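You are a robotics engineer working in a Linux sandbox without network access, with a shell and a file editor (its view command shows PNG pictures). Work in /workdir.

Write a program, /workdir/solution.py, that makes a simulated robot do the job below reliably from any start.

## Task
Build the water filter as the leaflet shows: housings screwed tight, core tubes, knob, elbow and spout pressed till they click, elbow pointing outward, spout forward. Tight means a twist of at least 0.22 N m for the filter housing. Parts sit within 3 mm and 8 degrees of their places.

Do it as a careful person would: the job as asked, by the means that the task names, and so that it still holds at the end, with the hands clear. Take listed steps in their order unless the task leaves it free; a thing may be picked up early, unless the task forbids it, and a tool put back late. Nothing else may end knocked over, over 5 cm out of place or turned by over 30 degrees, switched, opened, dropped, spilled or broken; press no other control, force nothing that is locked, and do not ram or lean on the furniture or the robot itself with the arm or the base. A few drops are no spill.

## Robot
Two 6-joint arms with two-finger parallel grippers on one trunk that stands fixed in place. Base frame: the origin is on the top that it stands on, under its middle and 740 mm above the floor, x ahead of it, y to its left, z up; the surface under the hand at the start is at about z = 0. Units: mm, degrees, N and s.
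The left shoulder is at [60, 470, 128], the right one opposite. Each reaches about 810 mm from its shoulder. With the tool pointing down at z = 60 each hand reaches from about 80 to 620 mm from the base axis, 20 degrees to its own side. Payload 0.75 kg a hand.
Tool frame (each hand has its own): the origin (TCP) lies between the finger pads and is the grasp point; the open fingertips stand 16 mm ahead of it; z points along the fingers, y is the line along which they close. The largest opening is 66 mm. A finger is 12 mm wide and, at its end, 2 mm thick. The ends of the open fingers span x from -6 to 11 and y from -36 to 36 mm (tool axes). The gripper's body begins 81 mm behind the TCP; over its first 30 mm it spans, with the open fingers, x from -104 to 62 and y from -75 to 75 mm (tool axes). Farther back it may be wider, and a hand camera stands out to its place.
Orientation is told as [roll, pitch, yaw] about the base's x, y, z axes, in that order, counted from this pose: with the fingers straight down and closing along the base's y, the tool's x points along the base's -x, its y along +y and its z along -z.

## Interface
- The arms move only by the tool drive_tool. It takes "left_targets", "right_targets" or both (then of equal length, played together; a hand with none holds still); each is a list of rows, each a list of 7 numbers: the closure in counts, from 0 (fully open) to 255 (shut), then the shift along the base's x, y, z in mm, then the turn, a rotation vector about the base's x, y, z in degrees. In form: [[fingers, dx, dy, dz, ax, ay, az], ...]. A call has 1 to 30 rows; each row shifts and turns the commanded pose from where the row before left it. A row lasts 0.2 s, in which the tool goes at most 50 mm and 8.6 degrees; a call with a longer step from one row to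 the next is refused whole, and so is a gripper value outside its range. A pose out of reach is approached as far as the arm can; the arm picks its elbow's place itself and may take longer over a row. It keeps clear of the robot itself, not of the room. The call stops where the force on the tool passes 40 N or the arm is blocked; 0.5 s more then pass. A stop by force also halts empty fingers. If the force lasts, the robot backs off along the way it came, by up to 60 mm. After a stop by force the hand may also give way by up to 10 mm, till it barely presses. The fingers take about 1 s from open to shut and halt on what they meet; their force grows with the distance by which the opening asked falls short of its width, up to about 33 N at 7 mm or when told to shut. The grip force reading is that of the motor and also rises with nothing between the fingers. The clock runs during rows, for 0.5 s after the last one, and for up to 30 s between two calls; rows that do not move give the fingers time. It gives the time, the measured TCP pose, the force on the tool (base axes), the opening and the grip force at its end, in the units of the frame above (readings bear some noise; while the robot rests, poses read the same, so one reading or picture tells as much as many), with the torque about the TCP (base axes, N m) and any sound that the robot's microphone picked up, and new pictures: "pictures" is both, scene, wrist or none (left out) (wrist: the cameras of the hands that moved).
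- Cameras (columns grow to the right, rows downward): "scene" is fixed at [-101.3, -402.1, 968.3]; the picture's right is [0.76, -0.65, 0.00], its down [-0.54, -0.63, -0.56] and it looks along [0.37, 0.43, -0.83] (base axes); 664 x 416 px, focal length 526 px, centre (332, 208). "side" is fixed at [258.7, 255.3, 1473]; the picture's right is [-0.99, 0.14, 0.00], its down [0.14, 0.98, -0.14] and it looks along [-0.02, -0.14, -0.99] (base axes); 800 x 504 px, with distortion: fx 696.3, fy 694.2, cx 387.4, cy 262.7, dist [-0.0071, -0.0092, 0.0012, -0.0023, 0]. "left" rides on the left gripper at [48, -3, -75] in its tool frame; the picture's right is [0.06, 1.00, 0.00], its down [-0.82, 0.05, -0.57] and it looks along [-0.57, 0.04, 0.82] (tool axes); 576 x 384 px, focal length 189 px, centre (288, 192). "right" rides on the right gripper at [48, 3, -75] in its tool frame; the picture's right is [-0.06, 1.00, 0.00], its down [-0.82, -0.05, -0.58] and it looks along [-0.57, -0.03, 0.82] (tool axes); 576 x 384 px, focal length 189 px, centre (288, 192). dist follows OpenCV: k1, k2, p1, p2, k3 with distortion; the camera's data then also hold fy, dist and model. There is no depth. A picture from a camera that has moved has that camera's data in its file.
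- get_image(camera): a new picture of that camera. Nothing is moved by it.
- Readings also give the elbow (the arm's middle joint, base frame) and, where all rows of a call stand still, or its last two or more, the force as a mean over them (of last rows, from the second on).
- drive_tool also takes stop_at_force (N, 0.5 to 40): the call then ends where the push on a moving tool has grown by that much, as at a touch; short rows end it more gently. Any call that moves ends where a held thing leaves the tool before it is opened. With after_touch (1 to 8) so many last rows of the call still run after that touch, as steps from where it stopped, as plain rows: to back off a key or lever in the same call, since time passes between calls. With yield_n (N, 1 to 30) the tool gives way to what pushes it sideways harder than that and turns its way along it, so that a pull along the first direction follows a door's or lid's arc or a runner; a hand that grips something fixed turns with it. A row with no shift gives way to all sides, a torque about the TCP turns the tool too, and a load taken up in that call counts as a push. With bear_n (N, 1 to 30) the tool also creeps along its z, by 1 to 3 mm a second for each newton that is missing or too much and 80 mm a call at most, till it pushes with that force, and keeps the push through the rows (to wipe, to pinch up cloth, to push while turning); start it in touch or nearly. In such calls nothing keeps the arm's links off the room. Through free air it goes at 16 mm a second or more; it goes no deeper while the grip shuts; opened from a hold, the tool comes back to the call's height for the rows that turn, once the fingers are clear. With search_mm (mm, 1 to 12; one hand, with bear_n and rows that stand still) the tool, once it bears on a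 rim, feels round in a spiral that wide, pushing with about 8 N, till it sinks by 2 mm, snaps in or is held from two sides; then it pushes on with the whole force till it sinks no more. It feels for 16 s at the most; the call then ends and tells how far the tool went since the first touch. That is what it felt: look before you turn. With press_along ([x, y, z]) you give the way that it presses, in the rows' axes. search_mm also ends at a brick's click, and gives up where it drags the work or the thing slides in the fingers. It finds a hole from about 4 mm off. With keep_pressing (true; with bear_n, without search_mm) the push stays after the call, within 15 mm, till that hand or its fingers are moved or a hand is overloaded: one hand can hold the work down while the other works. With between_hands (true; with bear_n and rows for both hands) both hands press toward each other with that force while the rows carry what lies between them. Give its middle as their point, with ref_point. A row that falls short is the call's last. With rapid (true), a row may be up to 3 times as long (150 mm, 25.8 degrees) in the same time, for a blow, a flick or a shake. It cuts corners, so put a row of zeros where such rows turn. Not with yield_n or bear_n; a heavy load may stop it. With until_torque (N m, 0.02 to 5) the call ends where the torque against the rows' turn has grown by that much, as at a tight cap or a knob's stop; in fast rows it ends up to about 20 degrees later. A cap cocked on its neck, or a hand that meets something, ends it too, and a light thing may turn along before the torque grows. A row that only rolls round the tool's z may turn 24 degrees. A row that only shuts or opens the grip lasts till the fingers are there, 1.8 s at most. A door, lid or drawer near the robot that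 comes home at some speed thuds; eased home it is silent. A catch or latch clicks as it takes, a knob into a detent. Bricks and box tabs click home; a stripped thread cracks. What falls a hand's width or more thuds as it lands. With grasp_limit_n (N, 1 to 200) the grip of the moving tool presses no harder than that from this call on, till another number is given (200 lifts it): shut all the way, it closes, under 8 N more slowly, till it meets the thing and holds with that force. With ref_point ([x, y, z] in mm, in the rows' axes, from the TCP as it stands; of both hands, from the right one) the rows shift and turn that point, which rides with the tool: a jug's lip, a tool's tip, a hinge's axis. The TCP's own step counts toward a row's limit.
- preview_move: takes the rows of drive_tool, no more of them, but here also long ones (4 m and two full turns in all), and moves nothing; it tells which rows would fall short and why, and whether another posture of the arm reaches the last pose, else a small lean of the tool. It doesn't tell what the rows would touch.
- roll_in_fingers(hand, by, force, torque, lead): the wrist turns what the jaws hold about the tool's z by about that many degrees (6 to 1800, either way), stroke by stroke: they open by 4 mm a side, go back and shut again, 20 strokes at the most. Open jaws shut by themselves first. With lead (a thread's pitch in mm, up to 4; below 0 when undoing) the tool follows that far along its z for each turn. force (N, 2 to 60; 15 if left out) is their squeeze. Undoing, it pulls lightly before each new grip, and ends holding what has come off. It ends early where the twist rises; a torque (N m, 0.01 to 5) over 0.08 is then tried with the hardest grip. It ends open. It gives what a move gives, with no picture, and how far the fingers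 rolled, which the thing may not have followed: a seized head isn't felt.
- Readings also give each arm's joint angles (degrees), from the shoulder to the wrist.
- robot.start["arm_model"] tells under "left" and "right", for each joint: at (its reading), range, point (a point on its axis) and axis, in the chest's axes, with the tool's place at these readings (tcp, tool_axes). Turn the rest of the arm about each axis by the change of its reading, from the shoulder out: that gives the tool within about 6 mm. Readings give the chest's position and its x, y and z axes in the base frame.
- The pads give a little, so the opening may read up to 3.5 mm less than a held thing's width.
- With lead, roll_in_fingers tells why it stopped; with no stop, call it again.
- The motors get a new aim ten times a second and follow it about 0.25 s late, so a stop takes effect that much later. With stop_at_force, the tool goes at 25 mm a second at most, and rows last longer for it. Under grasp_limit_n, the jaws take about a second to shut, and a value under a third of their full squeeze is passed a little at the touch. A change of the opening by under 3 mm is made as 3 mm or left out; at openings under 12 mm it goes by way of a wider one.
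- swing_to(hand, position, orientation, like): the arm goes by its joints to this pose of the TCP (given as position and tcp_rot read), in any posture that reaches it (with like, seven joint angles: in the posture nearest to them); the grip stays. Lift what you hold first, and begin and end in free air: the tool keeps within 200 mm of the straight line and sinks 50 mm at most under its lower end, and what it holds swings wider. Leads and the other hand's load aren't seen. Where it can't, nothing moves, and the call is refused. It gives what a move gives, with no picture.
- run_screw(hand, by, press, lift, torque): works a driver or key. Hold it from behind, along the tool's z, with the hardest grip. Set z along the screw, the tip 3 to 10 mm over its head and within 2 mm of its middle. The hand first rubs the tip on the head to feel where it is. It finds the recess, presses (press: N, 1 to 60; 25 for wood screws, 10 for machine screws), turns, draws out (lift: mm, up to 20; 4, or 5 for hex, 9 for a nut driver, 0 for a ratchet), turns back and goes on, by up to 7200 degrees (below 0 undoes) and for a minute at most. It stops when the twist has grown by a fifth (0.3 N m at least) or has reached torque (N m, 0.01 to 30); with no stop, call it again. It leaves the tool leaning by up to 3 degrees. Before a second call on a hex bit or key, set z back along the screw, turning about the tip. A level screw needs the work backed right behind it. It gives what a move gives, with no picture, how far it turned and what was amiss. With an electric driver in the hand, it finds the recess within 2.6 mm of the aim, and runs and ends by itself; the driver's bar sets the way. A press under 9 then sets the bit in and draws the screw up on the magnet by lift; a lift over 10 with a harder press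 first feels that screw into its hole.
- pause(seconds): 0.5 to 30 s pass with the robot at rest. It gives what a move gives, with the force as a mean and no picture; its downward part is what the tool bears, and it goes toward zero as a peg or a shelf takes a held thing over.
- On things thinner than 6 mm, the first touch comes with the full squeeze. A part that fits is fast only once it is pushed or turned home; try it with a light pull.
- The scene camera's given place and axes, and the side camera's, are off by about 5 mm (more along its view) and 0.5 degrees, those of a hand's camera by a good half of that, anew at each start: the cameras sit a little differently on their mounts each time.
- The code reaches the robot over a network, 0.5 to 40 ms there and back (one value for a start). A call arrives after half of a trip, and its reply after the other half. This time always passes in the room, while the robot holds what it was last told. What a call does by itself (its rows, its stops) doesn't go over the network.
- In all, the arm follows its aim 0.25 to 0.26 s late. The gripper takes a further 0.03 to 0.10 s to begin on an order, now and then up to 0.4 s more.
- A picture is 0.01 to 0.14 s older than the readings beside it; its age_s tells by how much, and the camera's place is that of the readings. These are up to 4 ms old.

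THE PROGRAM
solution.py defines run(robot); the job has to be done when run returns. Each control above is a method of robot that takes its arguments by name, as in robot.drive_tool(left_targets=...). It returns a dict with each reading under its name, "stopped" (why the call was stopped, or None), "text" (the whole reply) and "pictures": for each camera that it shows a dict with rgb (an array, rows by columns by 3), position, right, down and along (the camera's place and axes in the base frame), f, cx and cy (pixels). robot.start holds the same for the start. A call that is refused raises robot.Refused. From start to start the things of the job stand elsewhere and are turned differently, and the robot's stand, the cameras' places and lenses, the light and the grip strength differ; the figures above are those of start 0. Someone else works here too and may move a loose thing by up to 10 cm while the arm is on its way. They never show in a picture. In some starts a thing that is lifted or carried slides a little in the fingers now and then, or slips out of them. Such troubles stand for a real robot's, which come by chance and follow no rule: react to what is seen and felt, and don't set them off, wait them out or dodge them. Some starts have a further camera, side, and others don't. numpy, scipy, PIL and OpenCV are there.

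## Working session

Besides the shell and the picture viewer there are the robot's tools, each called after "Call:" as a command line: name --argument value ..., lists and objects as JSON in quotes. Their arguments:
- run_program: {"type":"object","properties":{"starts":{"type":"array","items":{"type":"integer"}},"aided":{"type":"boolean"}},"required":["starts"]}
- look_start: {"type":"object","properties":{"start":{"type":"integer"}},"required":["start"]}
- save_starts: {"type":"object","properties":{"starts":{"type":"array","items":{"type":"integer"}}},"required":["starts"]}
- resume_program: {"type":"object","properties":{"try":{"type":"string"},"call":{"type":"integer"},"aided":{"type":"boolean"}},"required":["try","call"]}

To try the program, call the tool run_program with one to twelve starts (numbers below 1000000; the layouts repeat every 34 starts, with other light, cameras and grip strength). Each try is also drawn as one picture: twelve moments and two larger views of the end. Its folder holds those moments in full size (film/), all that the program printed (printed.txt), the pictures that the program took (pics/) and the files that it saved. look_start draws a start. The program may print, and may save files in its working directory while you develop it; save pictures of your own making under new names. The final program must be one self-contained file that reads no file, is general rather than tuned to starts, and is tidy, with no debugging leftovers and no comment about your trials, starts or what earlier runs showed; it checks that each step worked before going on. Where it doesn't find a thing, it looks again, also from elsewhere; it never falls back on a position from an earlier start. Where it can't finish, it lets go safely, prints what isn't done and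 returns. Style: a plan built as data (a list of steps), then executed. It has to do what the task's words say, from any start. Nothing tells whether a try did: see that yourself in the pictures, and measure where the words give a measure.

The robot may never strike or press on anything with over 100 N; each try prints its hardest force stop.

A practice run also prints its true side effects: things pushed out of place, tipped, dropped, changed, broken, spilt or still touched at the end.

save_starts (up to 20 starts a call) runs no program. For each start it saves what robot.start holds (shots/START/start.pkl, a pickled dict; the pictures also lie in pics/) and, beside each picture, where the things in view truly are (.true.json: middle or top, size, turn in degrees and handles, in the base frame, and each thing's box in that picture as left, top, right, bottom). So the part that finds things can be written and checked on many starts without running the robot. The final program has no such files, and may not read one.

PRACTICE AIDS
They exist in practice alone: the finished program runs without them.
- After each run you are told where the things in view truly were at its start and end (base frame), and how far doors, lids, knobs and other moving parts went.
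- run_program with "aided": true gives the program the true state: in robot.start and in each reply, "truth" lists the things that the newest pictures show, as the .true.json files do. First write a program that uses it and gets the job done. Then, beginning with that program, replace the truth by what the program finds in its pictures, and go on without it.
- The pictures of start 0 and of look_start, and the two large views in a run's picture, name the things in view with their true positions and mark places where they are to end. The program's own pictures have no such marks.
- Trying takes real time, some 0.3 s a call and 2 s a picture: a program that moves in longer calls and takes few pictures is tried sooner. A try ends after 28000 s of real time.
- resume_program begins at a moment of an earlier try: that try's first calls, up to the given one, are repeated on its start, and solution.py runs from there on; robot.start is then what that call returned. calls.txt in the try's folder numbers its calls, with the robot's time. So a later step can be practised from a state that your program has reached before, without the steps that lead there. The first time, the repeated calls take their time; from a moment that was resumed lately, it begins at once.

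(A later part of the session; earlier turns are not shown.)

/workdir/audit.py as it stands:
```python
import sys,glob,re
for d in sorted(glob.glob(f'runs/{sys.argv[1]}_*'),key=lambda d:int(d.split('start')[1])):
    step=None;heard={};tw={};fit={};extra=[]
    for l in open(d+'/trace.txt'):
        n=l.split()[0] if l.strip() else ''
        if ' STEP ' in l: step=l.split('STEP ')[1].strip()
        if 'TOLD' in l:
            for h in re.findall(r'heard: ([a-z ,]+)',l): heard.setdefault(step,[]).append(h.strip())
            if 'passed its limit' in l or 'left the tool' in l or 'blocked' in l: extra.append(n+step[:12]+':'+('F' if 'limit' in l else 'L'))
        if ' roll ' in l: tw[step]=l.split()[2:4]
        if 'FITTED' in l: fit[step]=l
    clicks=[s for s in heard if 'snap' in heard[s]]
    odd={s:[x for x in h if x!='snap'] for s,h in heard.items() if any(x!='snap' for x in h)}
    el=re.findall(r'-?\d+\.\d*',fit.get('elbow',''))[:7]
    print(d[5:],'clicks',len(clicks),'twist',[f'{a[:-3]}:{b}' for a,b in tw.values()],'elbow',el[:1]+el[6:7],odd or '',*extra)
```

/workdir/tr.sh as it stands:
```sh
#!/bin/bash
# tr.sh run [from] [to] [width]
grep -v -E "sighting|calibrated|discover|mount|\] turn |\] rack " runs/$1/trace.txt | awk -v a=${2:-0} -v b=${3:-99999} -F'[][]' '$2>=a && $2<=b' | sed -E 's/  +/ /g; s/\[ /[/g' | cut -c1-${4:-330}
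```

```bash
cd /workdir && ./tr.sh 028_start68 140 235 190 | grep -v "\] base\|settle\|resync" | head -80; grep -c DRIFT runs/028*/trace.txt; python audit.py 028 | cut -c1-220
```

```text
[141] gripped 8.80 26.00 [0.13 0.84 -1.21 0.33 0.18 0.14]
[142] held tube 8.80 0.38 [0.12 -0.03 -0.08 -0.52 0.15 0.09] 0.42 [-6.75 0.14 9.21 -0.46 13.2 0.15]
[143] held tube 8.80 0.50 [1.2 -0.05 0.62 -0.03 0.24 0.01] 0.31 [-3.44 -0.35 6.82 -0.5 15.87 0.18]
[147] sink [2.04 -0.59 7.05 -0.16 -0.45 -0.29] [-3.2, 6.6, 0.9]
[148] sink [1.91 -1.26 6.54 -0.29 -0.43 -0.11] [6.2, -10.0, 2.9]
[149] sink [2.3 -1.95 6.36 -0.62 -0.66 0.01] [8.6, -13.7, 9.0]
[150] rubbed 2.50 [1.64 0.41 43.93 -0.54 -0.25 0.14]
[151] sink [1.63 -0.19 5.21 -0.62 -0.3 0.04] [-7.5, 15.2, 1.2]
[152] sink [1.73 -0.69 5.51 -0.62 -0.3 0.04] [-3.6, 8.3, 7.7]
[154] rubbed 4.50 [1.77 0.97 38.12 -0.1 0.53 0.24]
[154] enter tube [1.77 0.97 38.12 -0.1 0.53 0.24]
[156] sink [2.78 -2.01 8.11 -0.55 -0.39 0.38] [4.6, -6.2, 1.4]
[157] sink [2.95 -1.91 8.19 -0.63 -0.45 0.38] [6.5, -10.4, 7.8]
[158] pressed 6 [1.17 1. 36.92 0.2 -0.25 0.43] [-1.1, 5.2, 14.5] 
[159] pressed 6 [0.9 1.37 36.73 0.34 -0.27 0.45] [1.8, -0.4, 17.1] 
[160] held tube 8.80 SLID 0.19 [0.35 -1.01 0.38 0.21 -0.19 -0.04] 0.23 [-1.88 0.23 9.12 0.55 0.88 -0.12]
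[160] unclicked [1.79 -1.03 28.04 0.8 0.67 0. ]
[161] pressed 10 [-1.46 4.12 21.94 1.29 0.5 0.23] [2.5, 0.0, 17.5] 
[162] held tube 8.80 SLID 0.18 [-0.28 -0.75 0.07 0.2 -0.07 -0.04] 0.23 [5.91 -0.15 0.12 -0.08 -10.09 0.01]
[162] unclicked [1.4 -0.62 21.25 -7.22 -4.92 0.3 ]
[162] TROUBLE carbon core tube the tube does not go on straight
[166] held tube 8.80 0.19 [0.67 0.25 0.15 -0.03 -0.03 0. ] 0.24 [4.59 0.13 -8.64 -0.13 -5.85 0. ]
[170] sink [0.42 -1.84 9.77 -0.32 -0.14 0.34] [2.2, -2.5, 5.3]
[171] sink [0.33 0.47 3.01 0.08 -0.22 0.36] [8.9, -14.5, 3.2]
[172] sink [0.96 -0.65 0.51 -0.16 -0.38 0.28] [5.1, -10.4, 3.9]
[172] enter tube [0.96 -0.65 38.91 -0.16 -0.38 0.28]
[174] pressed 6 [-0.94 -2.24 23.78 0.03 0.09 0.02] [7.5, -16.1, 15.9] 
[175] held tube 8.80 0.21 [-0.36 0.6 -0. 0.1 0.01 -0. ] 0.09 [6.22 -0.17 -5.79 -0.12 -3.29 0. ]
[175] unclicked [-1.36 -1.43 23.86 -0. -0. 0. ]
[176] held tube 8.80 SLID 0.15 [-0.29 0.14 0. -0.01 -0.02 0. ] 0.20 [-0.11 -0.25 7.15 -0.3 3.12 0.02]
[176] unclicked [-2.39 -4.7 16.77 -3.05 1.1 0.03]
[176] TROUBLE carbon core tube the tube does not go on straight
[180] held tube 8.80 0.08 [-0.45 0.2 -0.12 0.04 0.04 -0. ] 0.06 [3.31 0.23 -2.98 0.13 2.52 -0.01]
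[182] sink [0.21 -0.03 3.69 0.27 0.1 0.13] [-0.4, 6.1, 1.9]
[183] sink [0.38 -1.19 0.74 -0.2 -0.07 0.15] [2.6, -8.5, 1.8]
[183] stood [0.36 -1.36 -4.38 -0.2 -0.07 0.15]
[185] opened [0.1 -0.19 0.09]
[186] confirm tube 0.18 [4.24 -8.12 0.08 -0.19 0.09 -7.25] [0.18 0.1 0.07] leans
[188] leaning 0.54 [-0.26 0.97 0.04 162.18 57.89 4.6 ]
[188] leaning 0.45 [0.01 1. -0.01 237.26 -7.28 4.82]
[190] leaning 0.59 [-0.24 0.97 -0. 165.73 56.87 0.5 ]
[190] leaning 0.49 [-0.86 0.16 0.49 352.12 176.19 9.47]
[191] leaning 0.59 [-0.23 0.97 0.02 165.52 56.58 -0.05]
[191] leaning 0.68 [0.02 1. -0.03 241.08 64.06 8.09]
[191] choose carbon core tube left 0.19 66 10 2 [255.23 278.96 8.78] None
[192] confirm tube 0.64 [0.58 -1.05 -0.23 -1.64 -0.71 -0.14] [0.64 0.64] leans
[193] confirm tube 0.75 [-0.15 0.42 -0.17 0.38 0.08 0.03] [0.75 0.74] leans
[194] gripped 8.80 26.30 [0.46 -0.07 -0.08 0.31 -0.13 0.16]
[195] held tube 8.80 0.49 [0.57 -0.09 -0.09 -0.27 0.83 0.05] 0.48 [-2.32 -0.24 3.88 -0.05 8.6 0.01]
[196] held tube 8.80 0.53 [0.18 0.1 0.04 0.07 0.11 -0.01] 0.50 [1.45 0.11 -5.52 0.2 -0.11 -0.04]
[202] sink [-0.34 0.34 5.31 0.01 -0.11 -0.09] [7.7, -12.8, 3.2]
[203] sink [1.55 -1.2 5.34 -0.38 -0.42 -0.12] [0.4, -1.4, 5.6]
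[204] sink [-0.13 -0.71 3.8 -0.19 -0.02 -0.01] [0.3, 1.1, 6.1]
[205] sink [0.89 -0.08 3.39 -0.09 -0.21 -0.06] [-5.2, 7.1, 3.0]
[206] sink [0.41 -0.64 1.1 -0.21 -0.11 -0.48] [1.1, -2.0, 5.5]
[207] sink [0.2 0.36 -1.99 -0.1 -0.1 -0.37] [8.4, -14.1, 1.7]
[207] enter tube [0.2 0.36 36.41 -0.1 -0.1 -0.37]
[209] sink [0.73 -0.46 1.47 -0.28 -0.12 0.25] [1.5, -2.5, 4.5]
[210] sink [0.6 -0.55 1.17 -0.27 -0.03 0.63] [1.6, -3.8, 5.8]
[211] sink [0.69 0.28 -0.3 -0.07 -0.02 0.63] [-7.1, 13.0, -0.2]
[212] pressed 6 [0.65 0.26 29.49 -0.09 -0.21 -0.13] [4.6, -6.3, 15.1] 
[213] TOLD heard: snap
[213] pressed 10 [0.37 0.83 28.01 0.22 -0.29 -0.2 ] [6.6, -13.0, 21.8] heard: snap
[215] opened [-0.2 0.1 0.11]
[216] FITTED carbon core tube 0.55 [-0.3 -0.36 3.06 -0.44 -0.14 0.01] [0.51 0.55 0.47 0.5 ]
[216] STEP mineral core tube
[217] TROUBLE mineral core tube there is no way to bring the tube to its place
[222] leaning 0.69 [-0.23 0.97 0.04 170.93 57.77 8.18]
[222] leaning 0.38 [0.98 0.18 0.03 225.98 232.03 9.28]
[222] choose mineral core tube left 19.49 70 -75 12 [171.24 57.78 5.71] None
[223] confirm tube 0.38 [2.67 2.66 0.02 0. 0. -2.69] [0.38 0.38 0.31] 
[224] confirm tube 0.35 [-1.59 -0.41 -0.2 0. 0. 0.89] [0.35 0.31 0.3 ] 
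[226] gripped 8.80 26.10 [0.55 0.54 0.3 0.44 -0.14 0.59]
[227] held tube 8.80 0.74 [-0.98 -0.01 0.29 -0.12 0.4 -0.45] 0.75 [-1.08 0. 0.74 -0.11 0.26 -0.46]
[228] held tube 8.80 0.65 [-0.69 0.11 -0.01 0.04 0.32 0.12] 0.65 [0.05 0.09 -1.98 0.04 1.38 0.14]
[231] sink [0.1 0.51 4.25 0.17 0.1 -0.25] [-1.2, 11.6, 2.6]
[232] sink [0.72 -0.15 2.69 0.07 -0.21 -0.34] [-1.0, 12.7, 4.4]
[233] sink [0.54 -0.33 1.09 -0.34 0.01 -0.18] [-0.3, 1.9, 4.7]
[234] sink [0.26 -0.09 -0.02 -0.16 0.31 -0.1 ] [-0.4, -0.2, -2.1]
[234] enter tube [0.26 -0.09 38.38 -0.16 0.31 -0.1 ]
runs/028_start101/trace.txt:0
runs/028_start65/trace.txt:1
runs/028_start68/trace.txt:0
runs/028_start69/trace.txt:0
runs/028_start70/trace.txt:1
runs/028_start72/trace.txt:0
runs/028_start77/trace.txt:0
runs/028_start78/trace.txt:0
runs/028_start79/trace.txt:3
runs/028_start80/trace.txt:0
runs/028_start82/trace.txt:1
runs/028_start91/trace.txt:0
028_start65 clicks 6 twist ['1087:0.72', '1107:0.61', '1087:0.57'] elbow ['0.60', '0.53']  [704]spout:F
028_start68 clicks 6 twist ['1104:0.68', '1107:0.57', '1111:0.57'] elbow ['0.52', '-0.67'] 
028_start69 clicks 6 twist ['1101:0.51', '1107:0.66', '1121:0.51'] elbow ['0.52', '0.65'] 
028_start70 clicks 5 twist ['1090:0.69', '1117:0.55', '1131:0.47'] elbow ['0.53', '-1.6'] {'mineral core tube': ['thud stopped in row']} [191]mineral core:L [563]carbon housi:F
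028_start72 clicks 6 twist ['1091:0.65', '1111:0.49', '1097:0.59'] elbow ['0.51', '0.93'] 
028_start77 clicks 6 twist ['1107:0.59', '1088:0.50', '1101:0.49'] elbow ['0.55', '-0.29'] 
028_start78 clicks 6 twist ['1101:0.46', '1096:0.95', '1097:0.65'] elbow ['0.56', '-0.57']  [616]check valve:F
028_start79 clicks 6 twist ['1101:0.45', '1100:0.62', '1100:0.74'] elbow ['0.59', '-1.41']  [399]carbon housi:F [771]spout:F
028_start80 clicks 6 twist ['1091:0.55', '1106:0.76', '1205:0.54'] elbow ['0.54', '0.18'] 
028_start82 clicks 6 twist ['1088:0.58', '1107:0.75', '1114:0.56'] elbow ['0.58', '-0.69'] 
028_start91 clicks 6 twist ['1101:0.50', '1107:0.49', '1107:0.66'] elbow ['0.51', '-0.82'] 
028_start101 clicks 6 twist ['1101:0.46', '1121:0.47', '1110:0.60'] elbow ['0.53', '0.16'] 
```

```bash
cd /workdir && ls && wc -l src/*.py && ls runs | tail -20
```

```text
V0.pkl
V1.pkl
VS.pkl
audit.py
base0.py
base1.py
build.py
built
cal0.pkl
cal0.py
cal1.py
e1.py
e2.py
e3.py
e4.py
e5.py
ed.py
fing2.py
lab.py
meas1.py
meas2.py
mont.py
old
only.py
only2.py
only3.py
pics
r1.py
res.py
rp.py
runs
sh.py
shots
snap.py
solution.py
spset.py
src
start0
sv
t1.py
t10.py
t11.py
t12.py
t13.py
t14.py
t15.py
t16.py
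t17.py
t18.py
t19.py
t2.py
t20.py
t21.py
t22.py
t23.py
t24.py
t25.py
t26.py
t27.py
t28.py
t29.py
t3.py
t30.py
t31.py
t32.py
t33.py
t34.py
t35.py
t36.py
t37.py
t38.py
t39.py
t4.py
t40.py
t41.py
t42.py
t43.py
t44.py
t45.py
t46.py
t47.py
t48.py
t49.py
t5.py
t50.py
t51.py
t52.py
t53.py
t54.py
t55.py
t56.py
t6.py
t60.py
t61.py
t62.py
t63.py
t64.py
t65.py
t66.py
t67.py
t68.py
t7.py
t70.py
t71.py
t72.py
t73.py
t74.py
t75.py
t76.py
t77.py
t78.py
t79.py
t8.py
t80.py
t81.py
t82.py
t83.py
t84.py
t85.py
t9.py
tr.sh
truth.py
v
x1.py
x2.py
x3.py
x4.py
   262 src/arm.py
    69 src/dev.py
    39 src/dev0.py
    51 src/dv.py
   200 src/find.py
     9 src/head.py
   647 src/job.py
   135 src/kin.py
   151 src/parts.py
   348 src/place.py
   241 src/plan.py
   172 src/shapes.py
    93 src/sight.py
    34 src/steps.py
   186 src/view.py
  2637 total
026_start42
026_start47
026_start52
026_start57
026_start67
027_start31
027_start57
027_start67
028_start101
028_start65
028_start68
028_start69
028_start70
028_start72
028_start77
028_start78
028_start79
028_start80
028_start82
028_start91
```

```bash
cd /workdir && cat src/job.py
```

```text
# ---------------------------------------------------------------- handling the parts

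TAKE_RISE, SLACK = 45.0, 2.0
FINGERTIPS = np.array([PAD_X, 0, FINGERTIP])


@dataclass
class Step:
    """One part to fit. Heights are those of its lower end: where it meets its place, how far it goes freely
    while it is held, where it ends, and what it has to pass over on the way."""
    what: str
    kind: str
    place: tuple
    rim: float
    free: float
    seat: float
    fasten: str = "lay"
    pointing: float = 0.0
    over: float = 0.0

    @property
    def top(self):
        """The height above which the part is carried to its place."""
        return max(self.rim, self.over)

    @property
    def inside(self):
        """Below this height the part has surely gone in; after a very short way that can't be felt."""
        way = self.rim - self.free
        return self.rim - min(way / 2, 3) if way > 3.2 else np.inf

    def pose(self, height):
        return at(*self.place, height) @ spun(self.pointing)


class Handler(Workplace):
    """Takes parts up, follows them in the fingers and puts them down."""

    def __init__(self, robot):
        super().__init__(robot)
        self.last_seen = []
        for kind in KINDS.values():
            kind.grasps = Grasps(kind, kind.grips)

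    def loose(self, name):
        return [part for part in self.parts if part.name == name and part.seat is None]

    def lose(self, part, point):
        """Note that a part has to be looked for, beginning near a point."""
        self.parts.remove(part)
        self.last_seen.append((part.kind, np.array(point)))

    def look_for(self, kind):
        """Find the parts that went astray, and a loose part of a kind if none is known. Returns whether one is at hand."""
        while self.last_seen:
            self.search_near(*self.last_seen.pop())
        if not self.loose(kind.name) and not self.search_table(kind):
            raise Failure(f"no {kind.name} is to be seen")
        for part in self.loose(kind.name):
            if kind.tall and part.T[2, 2] > 0.9:
                T = self.see_turn(part)
                if T is None:
                    self.lose(part, part.T[:3, 3])
                else:
                    part.T = T
        return bool(self.loose(kind.name))

    def free_spots(self, part, radius, count):
        """Some places with room to put a part down, by turns near where it is and where both arms reach."""
        points = np.array([(x, y, 8.0) for x in range(135, 481, 15) for y in range(-345, 481, 15)])
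        room = np.min([body.gap(points, radius + 60) for body in self.standing([part])], axis=0) - radius
        anchors, spots = [(2 * part.middle + self.base.T[:3, 3]) / 3, (250, 0, 0)], []
        while len(spots) < count and room.max() > 14:
            worth = np.where(room > 14, np.minimum(room, 50) - 0.2 * np.linalg.norm(points - anchors[len(spots) % 2], axis=1), -np.inf)
            spots.append(at(*points[worth.argmax(), :2]))
            room[np.linalg.norm(points - points[worth.argmax()], axis=1) < 50] = 0
        return spots

    def costs_at(self, part, T):
        """For each arm, the cost of each grasp of a part that rests at a pose."""
        return np.array([grasp_costs(arm, part.kind, T, approach_opening, TAKE_RISE, self.standing([part])) for arm in self.arms])

    def standing_stopovers(self, part):
        """Poses in which a part could be stood on the table, each with the costs of its grasps there."""
        for spot in self.free_spots(part, part.solids[0].radius, 14) if part.kind.stands else ():
            costs = self.costs_at(part, at(0, 0, 1) @ spot)
            for turns in range(1 if part.kind.round else len(TURNS)):
                yield spot @ TURNS[turns], np.roll(costs, -turns, 2)

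    def lying_stopovers(self, part):
        """The same for a part that is laid down as it lay, but elsewhere and turned; or on its side, if it stood on its head."""
        middle = part.middle
        rest = at(-middle[0], -middle[1], -self.level(middle)) @ part.T if part.T[2, 2] > -0.9 else part.kind.rests[0]
        for spot in self.free_spots(part, 0.85 * part.reach, 4) if part.T[2, 2] < 0.9 else ():
            for turning in TURNS[::2]:
                yield spot @ turning @ rest, self.costs_at(part, spot @ turning @ rest)

    def permitted(self, arm, tool):
        """Whether the robot lets a hand come to a pose, with some room to spare; near the shoulder it is asked."""
        if shoulder_room(arm, tool) > 25:
            return True
        self.park([other for other in self.arms if other is not arm])
        nearer = at(*4 * unit(arm.kin.shoulder[:2] - tool[:2, 3])) @ tool
        return arm.reaches(route(arm, at(0, 0, TAKE_RISE) @ nearer, self.obstacles(arm)) + [arm.kin.inverse(nearer)])

    def choose(self, step):
        """The easiest way to get a part of the step's kind to its place, or at least a stage nearer to it."""
        kind, parts = KINDS[step.kind], self.loose(step.kind)
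        parts = [part for part in parts if self.level(part.middle) == BASE_TOP] or parts
        target, rise = self.base.T @ step.pose(step.free + 1.5), step.top - step.free + 12
        leave = np.array([grasp_costs(arm, kind, target, release_opening, rise, self.standing(), step.fasten == "click") for arm in self.arms])
        leave += np.array([[10.0 * grip.lying] for grip, _ in kind.grasps.classes])
        ways = [Ways(self.arms, part, self.costs_at(part, part.T), leave) for part in parts]
        for enough, stopovers in ((5, self.standing_stopovers), (13, self.lying_stopovers)):
            if min(way.best().cost for way in ways) > enough:
                for way in ways:
                    way.widen(stopovers(way.part))
        while True:
            way = min(ways, key=lambda option: option.best().cost)
            best = way.best()
            if not np.isfinite(best.cost):
                for part in parts:
                    self.lose(part, part.middle)
                raise Failure(f"there is no way to bring the {step.kind} to its place")
            if self.permitted(best.arm, best.part.T @ kind.grasps.tools[best.grasp]):
                break
            way.bar(best)
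        trace("choose", step.what, best.arm.hand, best.cost, kind.grasps.classes[best.grasp[0]][0].height, kind.grasps.classes[best.grasp[0]][1], int(best.grasp[1]), best.part.T[:3, 3], None if best.stopover is None else best.stopover[:3, 2:].T.ravel())  # dbg
        return best

    def confirm(self, view, part, reach):
        """A loose part's pose as a close view shows it, or None if it is not there."""
        keep("confirm", self, view.arm, part=self.parts.index(part), reach=reach)  # dbg
        kind, others, upright = part.kind, self.things([part]), part.T[2, 2] > 0.99
        leans = all(angle(part.T[2, :3], rest[2, :3]) > 4 for rest in kind.rests) and (abs(part.T[2, 2]) > 0.07 or not kind.round)
        turns = not upright or not kind.round and not kind.tall
        if any(np.linalg.norm(part.T[:3, 3] - T[:3, 3]) < 6 for T in self.racked(kind)) and kind.name != "ring":
            reach = min(reach, 6)
        shifts = np.linspace(-reach, reach, 2 * int(reach / 1.3) + 1)
        swept = sweep([view], part, others, spread(part.T, shifts, shifts, (-8, -4, 0, 4, 8) if turns else (0,)))
        prior = (3, 3, 1.5, 2, 2, 6) if leans else (3, 3, 1.0, 0.3, 0.3, 6 if turns else 0.02)

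        def tested(guess, doubt=0.0):
            score, T = examine([view], part.moved(guess), others, prior, (4, 2.5, 1.5, 1.5))
            return score - doubt, T

        tried = [tested(part.T), tested(swept)]
        if upright and turns and reach > 3:
            tried += [tested(swept @ spun(yaw), 0.04) for yaw in range(20, 360, 20)]
        score, T = max(tried, key=lambda option: option[0])
        if 0.15 < score < 0.5:
            tried += [tested(at(*unit(view.eye - apply(T, part.centre)) * way) @ T, 0.1) for way in (-5, 5)]
            score, T = max(tried, key=lambda option: option[0])
        trace("confirm", part.name, score, difference(T, part.T, part.centre), np.sort([s for s, _ in tried])[::-1][:3], "leans" * bool(leans))  # dbg
        if score < 0.32:
            return None
        part.T = nudged(part.T, difference(T, part.T, part.centre) * (1, 1, 0, leans, leans, 1), part.centre)
        return T

    def holds(self, arm):
        return -4 < arm.width - arm.grip.width < 2

    def take(self, transfer):
        """Pick a part up; false if a close look shows that it has to be taken in another way."""
        arm, part, kind = transfer.arm, transfer.part, transfer.part.kind
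        grip, tool = kind.grasps.classes[transfer.grasp[0]][0], kind.grasps.tools[transfer.grasp]
        planned = part.T @ tool
        arm.shunned.append(planned)
        arm.open_to(approach_opening(grip))
        self.go(arm, backed_off(planned, part, FAR - 1), picture=True)
        view = self.view(arm.hand, arm.reply)
        seen = self.confirm(view, part, 14)
        if seen is None:
            before = part.T
            if self.level(part.middle) == RACK_TOP:
                self.find_again(arm, self.rack)
            if np.linalg.norm(difference(part.T, before)[:3]) < 5:
                self.lose(part, part.middle)
            return False
        if kind.lid and seen[2, 2] > 0.9 and stands_open(view, part.moved(seen)):
            part.T = part.T @ upturned(kind.lid)
        change = difference(part.T @ tool, planned)
        if np.linalg.norm(change[:3]) > 6 or np.linalg.norm(change[3:]) > 10:
            arm.shunned.pop()
            return False
        above = backed_off(seen @ tool, part.moved(seen), 5)
        arm.follow(arm.line(above) + arm.line(seen @ tool, 10, above), picture=True)
        closer = self.confirm(self.view(arm.hand, arm.reply), part, 3)
        seen = seen if closer is None else closer
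        if arm.settle(seen @ tool, across=1.3, height=1.2, lean=1.5, tries=5) > 5:
            raise Failure(f"something keeps the fingers from the {part.name}")
        arm.fingers(0)
        trace("gripped", arm.width, arm.reply[arm.hand + "_gripper_force"], difference(seen @ tool, arm.T))  # dbg
        arm.part, arm.grip, arm.carried, arm.heard = part, grip, inv(arm.T) @ seen, ""
        arm.pinch = apply(tool, FINGERTIPS - grip.depth * EZ)
        if not self.holds(arm):
            self.let_go(arm)
            self.lose(part, part.middle)
            raise Failure(f"the fingers missed the {part.name}")
        axis = arm.carried[:3, 2]
        arm.carried = nudged(arm.carried, np.r_[0, -apply(arm.carried, arm.pinch)[1], 0, np.degrees(np.cross(axis, axis * (1, 0, 1)))], arm.pinch)
        arm.follow(arm.line(at(0, 0, 35) @ arm.T, 10), picture=True, free=False)
        arm.shunned.pop()
        self.see_held(arm, self.view(arm.hand, arm.reply))
        return True

    def see_held(self, arm, view, pressed=False):
        """Measure how a part sits in the fingers, where it may have slid or swung, all the more if it was pressed."""
        keep("held", self, arm)  # dbg
        part, pivot, others = arm.part, arm.pinch, self.things()
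        if not self.holds(arm):
            raise Failure(f"the {part.name} has slipped from the fingers")
        spin = 0.02 if part.kind.tall or part.kind.round and not arm.grip.aside else 4.0

        def fitted(carried, prior):
            axes = np.c_[np.cross(EY, carried[:3, 2]), EY, carried[:3, 2]]
            T, agreed, count = fit([view], part.moved(arm.T @ carried), others, prior, widths=(5, 3, 2, 1.5, 1.5),
                                   place=lambda x: arm.T @ nudged(carried, np.r_[x[:3], axes @ x[3:]], pivot))
            return agreed / (count + 20), inv(arm.T) @ T, count

        firm = fitted(arm.carried, np.array([1.5, 0.7, 0.8, 2.0 if arm.grip.aside else 0.4, 0.6, spin]))
        way_out = FINGERTIP + 1 - apply(arm.carried, pivot)[2]
        slides = [arm.T @ nudged(arm.carried, np.array([x, 0, z, 0, swing, 0]), pivot)
                  for x in np.arange(-7.5, 8, 1.5) for z in np.arange(-9, np.clip(way_out, 1, 10), 1.5) for swing in range(-24, 25, 3)]
        guess = inv(arm.T) @ sweep([view], part.moved(arm.T @ firm[1]), others, np.array(slides))
        slid = fitted(guess, np.array([2.5, 0.7, 2.5, 3.0 if arm.grip.aside else 0.7, 4.0, spin]))
        doubt = 0.03 if pressed else 0.09 + 4.5 / (firm[2] + 20) + 0.003 * angle(slid[1][:3, 2], firm[1][:3, 2])
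        trace("held", part.name, arm.width, "SLID" * bool(slid[0] > firm[0] + doubt), firm[0], difference(firm[1], arm.carried, pivot), slid[0], difference(slid[1], arm.carried, pivot))  # dbg
        arm.sureness, arm.carried, _ = slid if slid[0] > firm[0] + doubt else firm

    def best_turn(self, arm, target, rise):
        """The turn about its own axis with which a held part is most easily left at a pose, or None if it can't be."""
        turns = TURNS if arm.part.kind.round else TURNS[:1]
        costs = pose_costs(arm, target @ turns @ inv(arm.carried), release_opening(arm.grip), rise, self.standing(), SLACK, presses=True)
        return turns[costs.argmin()] if np.isfinite(costs.min()) else None

    def check_reach(self, arm, tool):
        """Make sure that a hand can still get to a pose, now that it is known how its part sits."""
        if np.isinf(pose_costs(arm, tool[None], arm.width, 0, self.standing(), 2 * SLACK)[0]):
            raise Failure(f"the {arm.part.name} sits badly in the fingers")

    def finger_room(self, arm, rest):
        """How far above a resting pose the held part has to stay, to keep the fingertips off the table."""
        tips = hand_spheres(arm.width)[:12]
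        return max(0.0, 1.5 - np.min(apply(rest @ inv(arm.carried), tips[:, :3])[:, 2] - tips[:, 3]))

    def put_down(self, arm, rest):
        """Put the held part on the table, in a pose in which it rests."""
        part, turning = arm.part, self.best_turn(arm, at(0, 0, 3 + self.finger_room(arm, rest)) @ rest, TAKE_RISE)
        if turning is None:
            raise Failure(f"the {part.name} sits badly in the fingers")
        rest = rest @ turning
        arm.shunned.append(rest @ inv(arm.carried))
        self.go(arm, at(0, 0, 20 + self.finger_room(arm, rest)) @ rest @ inv(arm.carried), picture=True)
        self.see_held(arm, self.view(arm.hand, arm.reply))
        level = at(0, 0, self.finger_room(arm, rest)) @ rest @ inv(arm.carried)
        self.check_reach(arm, level)
        arm.follow(arm.line(at(0, 0, 2) @ level, 6), free=False)
        arm.sink(at(0, 0, -5) @ level, apply(arm.carried, (0, 0, 0) if rest[2, 2] > 0.9 else part.centre))
        trace("stood", difference(arm.T @ arm.carried, rest))  # dbg
        arm.shunned.pop()
        self.let_go(arm)
        part.T = at(*difference(part.T, rest)[:2]) @ rest
        if not (part.kind.tall and rest[2, 2] > 0.9) and self.confirm(self.view(arm.hand, arm.reply), part, 8) is None:
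            self.lose(part, part.T[:3, 3])

    def put_aside(self, arm):
        """Put the held part on whatever free spot suits the hand best; askew, if it can't be put as it rests."""
< truncated lines 271-385 >
...       before, height = height, difference(arm.T, level, point)[2]
            trace("pressed", force, difference(arm.T, level, point), arm.reply[arm.hand + "_contact_force"], arm.heard)  # dbg
            force += 4 * (before - height < 1.2)
        if "snap" in arm.heard:
            self.fast.add(step.what)
        return height

    def press_held(self, arm, step, level):
        """Press the held part home, ever harder, as long as it stays upright over its place."""
        for least, most in ((6, 6), (10, 14), (18, 26)):
            height = self.press(arm, step, level, arm.carried[:3, 3], least, most)
            if step.what in self.fast:
                return
            if most > 6 or height > step.free + 1:
                arm.play([], picture=True, still=1)
                level = self.look_and_align(arm, step, pressed=True)
                off = difference(arm.T, level, arm.carried[:3, 3])
                trace("unclicked", off)  # dbg
                if np.hypot(*off[:2]) > 2.5 or np.hypot(*off[3:5]) > 7 or off[2] > step.rim - 2:
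                    raise Failure(f"the {step.kind} does not go on straight")
        if off[2] > step.free + 2.5:
            raise Failure(f"the {step.kind} does not go on")

    def hover(self, step, part, height, tools, opening, rise, price=0.0):
        """Bring a hand over a part that stands in its place at some height, for the easiest of some tool poses in its frame.
        Returns the arm, which pose it is, and where the hand's camera says that pose would be with the part at height 0."""
        part.T = self.base.T @ step.pose(height)
        costs = np.array([price + pose_costs(arm, part.T @ tools, opening, rise, self.standing([part]), presses=True) for arm in self.arms])
        if not np.isfinite(costs.min()):
            raise Failure(f"no hand can press the {step.kind}")
        arm, best = self.arms[costs.min(1).argmin()], costs.min(0).argmin()
        trace("hover", arm.hand, costs.min(), int(best))  # dbg
        arm.open_to(opening)
        self.go(arm, at(0, 0, rise) @ part.T @ tools[best], picture=True)
        seen = self.see_base(self.view(arm.hand, arm.reply))
        place = at(*apply(seen, (*step.place, height)) - height * EZ) @ spun(heading(seen[:3, 0]) + step.pointing)
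        return arm, best, place @ tools[best]

    def install(self, arm, step):
        """Put the held part in its place and let go of it. Returns a view of it there."""
        turning = self.fitting_turn(arm, step)
        if turning is None:
            raise Failure(f"the {step.kind} sits badly in the fingers")
        arm.shunned.append(self.base.T @ step.pose(step.free) @ turning @ inv(arm.carried))
        self.go(arm, self.base.T @ step.pose(step.top + 12) @ turning @ inv(arm.carried), picture=True)
        level = self.look_and_align(arm, step)
        self.check_reach(arm, at(0, 0, step.free + 1.5) @ level)
        self.enter(arm, step, level)
        if step.fasten == "click" and ("snap" in arm.heard or not arm.part.kind.tall):
            self.press_held(arm, step, level)
        self.count_in(step, arm.part)
        self.let_go(arm)
        return self.view(arm.hand, arm.reply)

    def count_in(self, step, part):
        self.fitted[step.what], part.seat = part, step.pose(step.seat)
        part.T = self.base.T @ part.seat

    def see_fitted(self, step, view):
        """How far a part is from its seat (a nudge in the base's axes), or None if the view does not show it there."""
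        part = self.fitted[step.what]
        keep("fitted", self, view.arm, part=self.parts.index(part), step=step.what)  # dbg
        base, others = self.see_base(view), self.things([part])

        def tested(guess, tilt, doubt=0.0):
            hue = 0.55 if step.kind == "ring" else 0.25
            score, T = examine([view], part.moved(base @ guess), others, (1.5, 1.5, 3, tilt, tilt, 5), (5, 3, 2, 1.5), hue)
            return score - doubt, T

        tried = [tested(step.pose(height), 2) for height in np.arange(step.seat, min(step.rim + 1, step.seat + 30), 5)]
        if step.kind == "ring":
            tried += [tested(nudged(step.pose(step.rim - 6.5), np.r_[3 * way, 16 * np.cross(EZ, way)]), 5, 0.06) for way in TURNS[::3, :3, 0]]
        score, T = max(tried, key=lambda option: option[0])
        trace("FITTED", step.what, score, difference(inv(base) @ T, part.seat), np.array([s for s, _ in tried]))  # dbg
        if score > 0.4:
            return difference(inv(base) @ T, part.seat)
        sunk = step.seat + 2 * part.reach < step.rim
        return np.zeros(6) if sunk and hue_miss([view], part.moved(base @ part.seat), others) < 0.45 else None

    def inspect(self, step, view=None):
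        """The same, with further looks where a first view is lacking or does not tell."""
        off = self.see_fitted(step, view) if view else None
        point = apply(self.base.T, (*step.place, 0))[:2]
        for look in CHECK_LOOKS:
            if off is None:
                for view in self.look_at(self.nearest_arm(point), point, *look):
                    off = self.see_fitted(step, view)
        return off

    def square(self, step):
        """Pinch the bend of the spout that is loose on its port, which turns it just the right way;
        once it has clicked, it can't be turned."""
        tools = np.array([hand_pose((BEND_AHEAD, 0, BEND.height), facing, tilt) @ at(-PAD_X, 0, BEND.depth - FINGERTIP)
                          for facing in (0, 180) for tilt in BEND.tilts])
        arm, _, level = self.hover(step, self.fitted[step.what], step.free, tools, FULL_OPENING, 40)
        arm.follow(arm.line(at(0, 0, step.free) @ level, 8))
        arm.settle(at(0, 0, step.free) @ level)
        arm.fingers(0)
        pinched = abs(arm.width - BEND.width) < 2.5
        trace("squared", arm.width, difference(arm.T, level), arm.reply[arm.hand + "_contact_force"], arm.reply[arm.hand + "_wrist_torque"])  # dbg
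        arm.fingers(FULL_OPENING / 2)
        arm.follow(arm.line(at(0, 0, step.free + 40) @ level, 10))
        keep("squared", self, arm, part=self.parts.index(self.fitted[step.what]), step=step.what, pic=arm.play([], True, 1))  # dbg
        if not pinched:
            self.fitted.pop(step.what).seat = None
            raise Failure("the spout does not point the right way")

    def tamp(self, step, height, tilt):
        """Press a part that stands in its place at some height home with the fingertips: across the way
        that they were set before, and one on the side that is tilted up. Returns a view of it."""
        part = self.fitted[step.what]
        thumbs = Grasps(part.kind, [part.kind.thumb])
        tools = thumbs.tools.reshape(-1, 4, 4)
        spans = (step.pose(0) @ tools)[:, :3, 1]
        price = thumbs.cost.ravel() + 0.4 * np.abs(spans @ tilt) + sum(8 * (spans @ span) ** 4 for span in self.spans[-3:])
        arm, best, level = self.hover(step, part, height, tools, part.kind.thumb.width, 16, price)
        level = at(0, 0, -THUMB_GAP) @ level
        self.spans.append(spans[best])
        arm.follow(arm.line(at(0, 0, height + 5) @ level, 10))
        arm.settle(at(0, 0, height + 4) @ level, FINGERTIPS, across=0.8, tries=3)
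        arm.heard = ""
        arm.sink(at(0, 0, step.seat - 1) @ level, FINGERTIPS)
        self.press(arm, step, level, FINGERTIPS, 6, 30 if step.fasten == "click" else 10)
        trace("tamped", step.what, difference(arm.T, level, FINGERTIPS))  # dbg
        arm.relax()
        arm.follow(arm.line(at(0, 0, max(height, step.rim) + 30) @ level, 10), picture=True, free=False)
        return self.view(arm.hand, arm.reply)

    def screw(self, step):
        """Turn a housing down its thread, stroke by stroke, until it is tight. Returns a view of it."""
        part, options = self.fitted[step.what], []
        tools = self.base.T @ step.pose(SCREW_GRIP) @ TURNS @ pose(TOOL_DOWN)
        for arm in self.arms:
            costs = pose_costs(arm, tools, FULL_OPENING, 30, self.standing([part]), presses=True)
            rolls = arm.kin.inverse(tools)[:, 5]
            options.append((np.minimum(costs, 50)[np.abs(rolls) < STROKE / 2].mean(), np.abs(rolls + STROKE / 2).argmin(), arm))
        _, first, arm = min(options, key=lambda option: option[0])
        trace("screw", arm.hand, [round(o[0], 2) for o in options], arm.kin.inverse(tools[first]))  # dbg
        arm.open_to(FULL_OPENING)
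        self.go(arm, at(0, 0, 36) @ tools[first], picture=True)
        seen = self.see_base(self.view(arm.hand, arm.reply))
        goal, turned = pose(tools[first][:3, :3], apply(seen, (*step.place, SCREW_GRIP))), 0.0
        arm.follow(arm.line(goal, 10))
        while step.what not in self.fast:
            if turned > MOST_TURN:
                raise Failure("the housing does not get tight")
            arm.follow(between(arm, arm.q, arm.kin.inverse(goal)))
            if arm.settle(goal, across=0.9, tries=3) > 5:
                raise Failure("something keeps the fingers from the housing")
            arm.fingers(0)
            if abs(arm.width - 2 * part.solids[-1].radius + 2) > 3:
                raise Failure("the fingers missed the housing")
            arm.push(arm.T, -5 * EZ, rows=2)
            if turned > LATE_TURN and arm.twist() < 0.15:
                arm.rub(np.array([0, 0, SCREW_GRIP - step.rim]), 4.0)
            turned = self.stroke(arm, step, turned)
            arm.relax()
            arm.fingers(FULL_OPENING)
        arm.follow(arm.line(at(0, 0, 45) @ arm.T, 12), picture=True)
        return self.view(arm.hand, arm.reply)

    def stroke(self, arm, step, before):
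        """Turn the gripped housing on: freely at first, then in ever smaller steps. Returns its whole turn so far."""
        start, turned = arm.q[5], before
        if turned < RUN_DOWN - 20:
            arm.roll(min(STROKE, RUN_DOWN - turned), 8, until_torque=0.3)
        while True:
            turned, twist = before + arm.q[5] - start, arm.twist()
            trace("roll", turned, twist, arm.width, arm.reply[arm.hand + "_contact_force"])  # dbg
            if twist > (TIGHT if turned > NEARLY_DOWN else MOST_TWIST):
                self.fast.add(step.what)
            if step.what in self.fast or turned > before + STROKE - 6:
                return turned
            if arm.roll(10 if twist < 0.18 else 3.5, 3):
                raise Interrupted(arm.reply["stopped"])

    def secure(self, step, view):
        """See that a part is in its place, and screw or press it home where that is still to do."""
        soft, self.spans = step.kind == "ring", []
        for attempt in range(6):
            off = self.inspect(step, view)
            laid = step.fasten == "lay" and off is not None
            if step.what in self.fast or laid and off[2] < 2.8 + 2 * (attempt and not soft) and (attempt or np.hypot(*off[:2]) < 2.6):
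                return
            if off is None and (attempt > 1 or not soft):
                self.trace_missing(step)
                if step.what in self.fast:
                    return
            height = step.free if off is None else step.seat + max(off[2], 0)
            if laid and attempt > (3 if soft else 1) and height > step.rim - 10:
                part = self.fitted.pop(step.what)
                part.T, part.seat = at(0, 0, 3) @ self.base.T @ nudged(part.seat, off), None
                break
            if KINDS[step.kind].tall:
                self.square(step)
            view = self.screw(step) if step.fasten == "screw" else self.tamp(step, height, np.zeros(3) if off is None else off[3:])
        raise Failure(f"the {step.kind} does not go home")

    def trace_missing(self, step):
        """Look for a part that does not show in its place, and fail if it turns up elsewhere."""
        part = self.fitted.pop(step.what)
        self.parts.remove(part)
        found = self.search_near(part.kind, part.T[:3, 3]) or self.search_table(part.kind)
        if found and np.linalg.norm((found.middle - part.middle)[:2]) > 6:
            raise Failure(f"the {step.kind} is not in its place")
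        self.parts = [other for other in self.parts if other is not found] + [part]
        self.count_in(step, part)
        if step.fasten == "lay":
            self.fast.add(step.what)
            print(f"The {step.what} does not show clearly in its place, but it is nowhere else.")

    def raise_clear(self, arm, step):
        """After a trouble, note what a hand has lost or has to leave in its place, and raise the hand clear."""
        arm.relax()
        tip = apply(arm.T, arm.carried[:3, 3] if arm.part else FINGERTIPS)
        away = np.linalg.norm(tip[:2] - apply(self.base.T, (*step.place, 0))[:2])
        if arm.part and "snap" in arm.heard and away < 8:
            self.fast.add(step.what)
        if arm.part and (step.what in self.fast or not self.holds(arm)):
            part, arm.part = arm.part, None
            if away < 8 or step.what in self.fast:
                self.count_in(step, part)
            else:
                self.lose(part, tip)
        if not arm.part and arm.closure == 255:
            arm.fingers(arm.width + 10)
        rise = max(step.top + 12 - tip[2], 10 if arm.part else 30) if away < 40 else 30
        if arm.T[2, 3] < 280:
            arm.follow(arm.line(at(0, 0, rise) @ arm.T, 10), free=False)

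    def perform(self, step):
        """Do one step, with fresh tries after a trouble."""
        for attempt in range(TRIES):
            try:
                for arm in self.busy():
                    arm.resync()
                view, holder = None, next((arm for arm in self.arms if arm.part), None)
                if holder and (attempt % 2 == 0 or holder.sureness < 0.18 or self.fitting_turn(holder, step) is None):
                    self.put_aside(holder)
                    holder = None
                if step.what not in self.fitted:
                    view = self.install(holder or self.fetch(step), step)
                self.secure(step, view)
                for arm in self.arms:
                    arm.shunned = []
                return
            except (Failure, Interrupted, self.robot.Refused) as trouble:
                reason = str(trouble)
                trace("TROUBLE", step.what, trouble); print("TROUBLE", _T["n"], step.what, str(trouble)[:70])  # dbg
                for arm in self.busy():
                    with suppress(Interrupted, self.robot.Refused):
                        self.raise_clear(arm, step)
        raise Failure(reason)

    def leave(self):
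        """Put down what is held and draw the hands back."""
        for arm in self.busy():
            for _ in range(3):
                with suppress(Failure, Interrupted, self.robot.Refused):
                    if arm.part and self.holds(arm):
                        self.put_aside(arm)
                    arm.part = None
                    self.park([arm])
```

```bash
cd /workdir && sed -n 268,388p src/job.py
```

```text
    def put_aside(self, arm):
        """Put the held part on whatever free spot suits the hand best; askew, if it can't be put as it rests."""
        part, options = arm.part, []
        part.T = arm.T @ arm.carried
        askew = [part.T] + [hand_pose((0, 0, 0), 0, tilt) @ arm.carried for tilt in (0, -30, 30)]
        rests = [(5 * (rest[2, 2] < 0.9), rest) for rest in part.kind.rests]
        rests += [(30 + 2 * apply(T, part.centre)[2] - 2 * lowest(part, T), at(*-apply(T, part.centre)[:2], -lowest(part, T)) @ T) for T in askew]
        for price, rest in rests:
            rolls = TURNS if part.kind.round and price == 5 else TURNS[:1]
            for spot, roll in itertools.product(self.free_spots(part, 0.85 * part.reach if price else part.solids[0].radius, 6), rolls):
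                tools = at(0, 0, 3 + self.finger_room(arm, rest @ roll)) @ spot @ TURNS @ rest @ roll @ inv(arm.carried)
                costs = pose_costs(arm, tools, release_opening(arm.grip), TAKE_RISE, self.standing())
                options.append((costs.min() + price, price, spot @ TURNS[costs.argmin()] @ rest @ roll))
        if not options:
            raise Failure(f"there is no room to put the {part.name} down")
        _, price, rest = min(options, key=lambda option: option[0])
        self.put_down(arm, rest)
        if price > 5 and part in self.parts:
            self.lose(part, apply(rest, part.centre))

    def let_go(self, arm):
        """Open the fingers and draw them off, with a picture of what they leave."""
        arm.relax()
        q, T, part, arm.part = arm.q, arm.T, arm.part, None
        part.T = T @ arm.carried
        arm.fingers(release_opening(arm.grip))
        trace("opened", difference(arm.T, T)[:3])  # dbg
        arm.follow(arm.line(backed_off(T, part, 22), 12, T), picture=True, start=q)

    def fetch(self, step):
        """Get a part into a hand that can bring it to its place."""
        for _ in range(8):
            transfer = self.look_for(KINDS[step.kind]) and self.choose(step)
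            if transfer and self.take(transfer):
                if transfer.stopover is None:
                    return transfer.arm
                self.put_down(transfer.arm, transfer.stopover)
        raise Failure(f"the {step.kind} could not be taken")


# ---------------------------------------------------------------- fitting the parts

TRIES, INWARD = 7, 0.4
BEND, BEND_AHEAD = Grip(117, 9.0, 9, STEEP[:9]), 30.0
SCREW_GRIP, STROKE, RUN_DOWN, NEARLY_DOWN, LATE_TURN, MOST_TURN = 148.0, 240.0, 1020.0, 1060.0, 1400.0, 2900.0
TIGHT, MOST_TWIST = 0.45, 0.8
CHECK_LOOKS = [(0, -25, 200, -12), (60, 20, 200, -5), (-60, 20, 200, -5)]


class Job(Handler):
    """Fits the parts to the base, and checks each."""

    def __init__(self, robot):
        super().__init__(robot)
        self.fitted, self.fast, self.spans = {}, set(), []

    def see_base(self, view):
        """The base's pose as an arm's camera shows it from where that arm is."""
        arm = view.arm
        held = [arm.part.moved(arm.T @ arm.carried)] if arm.part else []
        others, guess = self.things([self.base]) + held, self.base
        for wide in (False, True):
            if wide:
                shifts = np.arange(-20, 21, 2.0)
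                guess = guess.moved(sweep([view], guess, others, spread(guess.T, shifts, shifts, np.arange(-8, 8.1, 1.0))))
            T, agreed, count = fit([view], guess, others, (4, 4, 2, 0.5, 0.5, 1.5), widths=(7, 4, 2.5, 1.5, 1.5))
            trace("base", int(agreed), count, difference(T, self.base.T))  # dbg
            if count < 30:
                return self.base.T
            if agreed > (0.4 if wide and np.linalg.norm(difference(T, self.base.T)[:3]) < 5 else 0.55) * count:
                self.move(self.base, at(*T[:2, 3]) @ spun(heading(T[:3, 0])))
                return T
        self.find_again(arm, self.base)
        raise Failure("the base was not where it had been")

    def look_and_align(self, arm, step, pressed=False):
        """From the hand's last picture: the tool pose that has the held part upright over its place, at height 0."""
        view = self.view(arm.hand, arm.reply)
        self.see_held(arm, view, pressed)
        seen, held = self.see_base(view), arm.T @ arm.carried
        facing = heading(held[:3, 0]) if arm.part.kind.round else heading(seen[:3, 0]) + step.pointing
        place = at(*apply(seen, (*step.place, step.rim)) - step.rim * EZ) @ spun(facing)
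        return place @ at(*-INWARD * unit(arm.pinch * (1, 1, 0)) * bool(arm.grip.aside)) @ inv(arm.carried)

    def fitting_turn(self, arm, step):
        return self.best_turn(arm, self.base.T @ step.pose(step.free + 3), step.top - step.free + 10)

    def enter(self, arm, step, level):
        """Lower the held part onto or into its place, feeling for it if need be."""
        tip, floor = arm.carried[:3, 3], max(step.rim - 6.5, step.free - 0.8)
        for height in sorted({step.top, step.rim}, reverse=True):
            arm.follow(arm.line(at(0, 0, height + 3.5) @ level, 10), free=height == step.top)
            arm.settle(at(0, 0, height + 3) @ level, tip, across=0.7 if height == step.rim else 1.2, tries=4)
        height = floor + arm.sink(at(0, 0, floor) @ level, tip)
        caught = min(step.inside, max(step.free + 1, step.rim - 3))
        rubs = [(2.5, floor + 1.3 if step.fasten == "click" else caught), (4.5, caught)] if np.isfinite(step.inside) else [(2.0, caught)]
        for reach, above in rubs:
            if height > above:
                arm.rub(tip, reach)
                trace("rubbed", reach, difference(arm.T, level, tip))  # dbg
                height = floor + arm.sink(at(0, 0, floor) @ level, tip)
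        trace("enter", step.kind, difference(arm.T, level, tip))  # dbg
        if height > step.inside and step.fasten != "screw":
            raise Failure(f"the {step.kind} did not go into its place")
        if step.free < floor - 1:
            arm.follow(arm.line(at(0, 0, step.free) @ level, 8), free=False)
            arm.sink(at(0, 0, step.free - 0.8) @ level, tip)

    def press(self, arm, step, level, point, least, most):
        """Press a part down, harder whenever it does not move, until it clicks or should be home. Returns its height."""
        force, height = least, difference(arm.T, level, point)[2]
        while force <= most and "snap" not in arm.heard and height > step.seat - (3.5 if step.fasten == "click" else 0):
            try:
                arm.push(at(0, 0, max(height - 1, step.seat - 1)) @ level, -force * EZ, point)
            except Interrupted:
                force = np.inf
            before, height = height, difference(arm.T, level, point)[2]
            trace("pressed", force, difference(arm.T, level, point), arm.reply[arm.hand + "_contact_force"], arm.heard)  # dbg
            force += 4 * (before - height < 1.2)
        if "snap" in arm.heard:
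```

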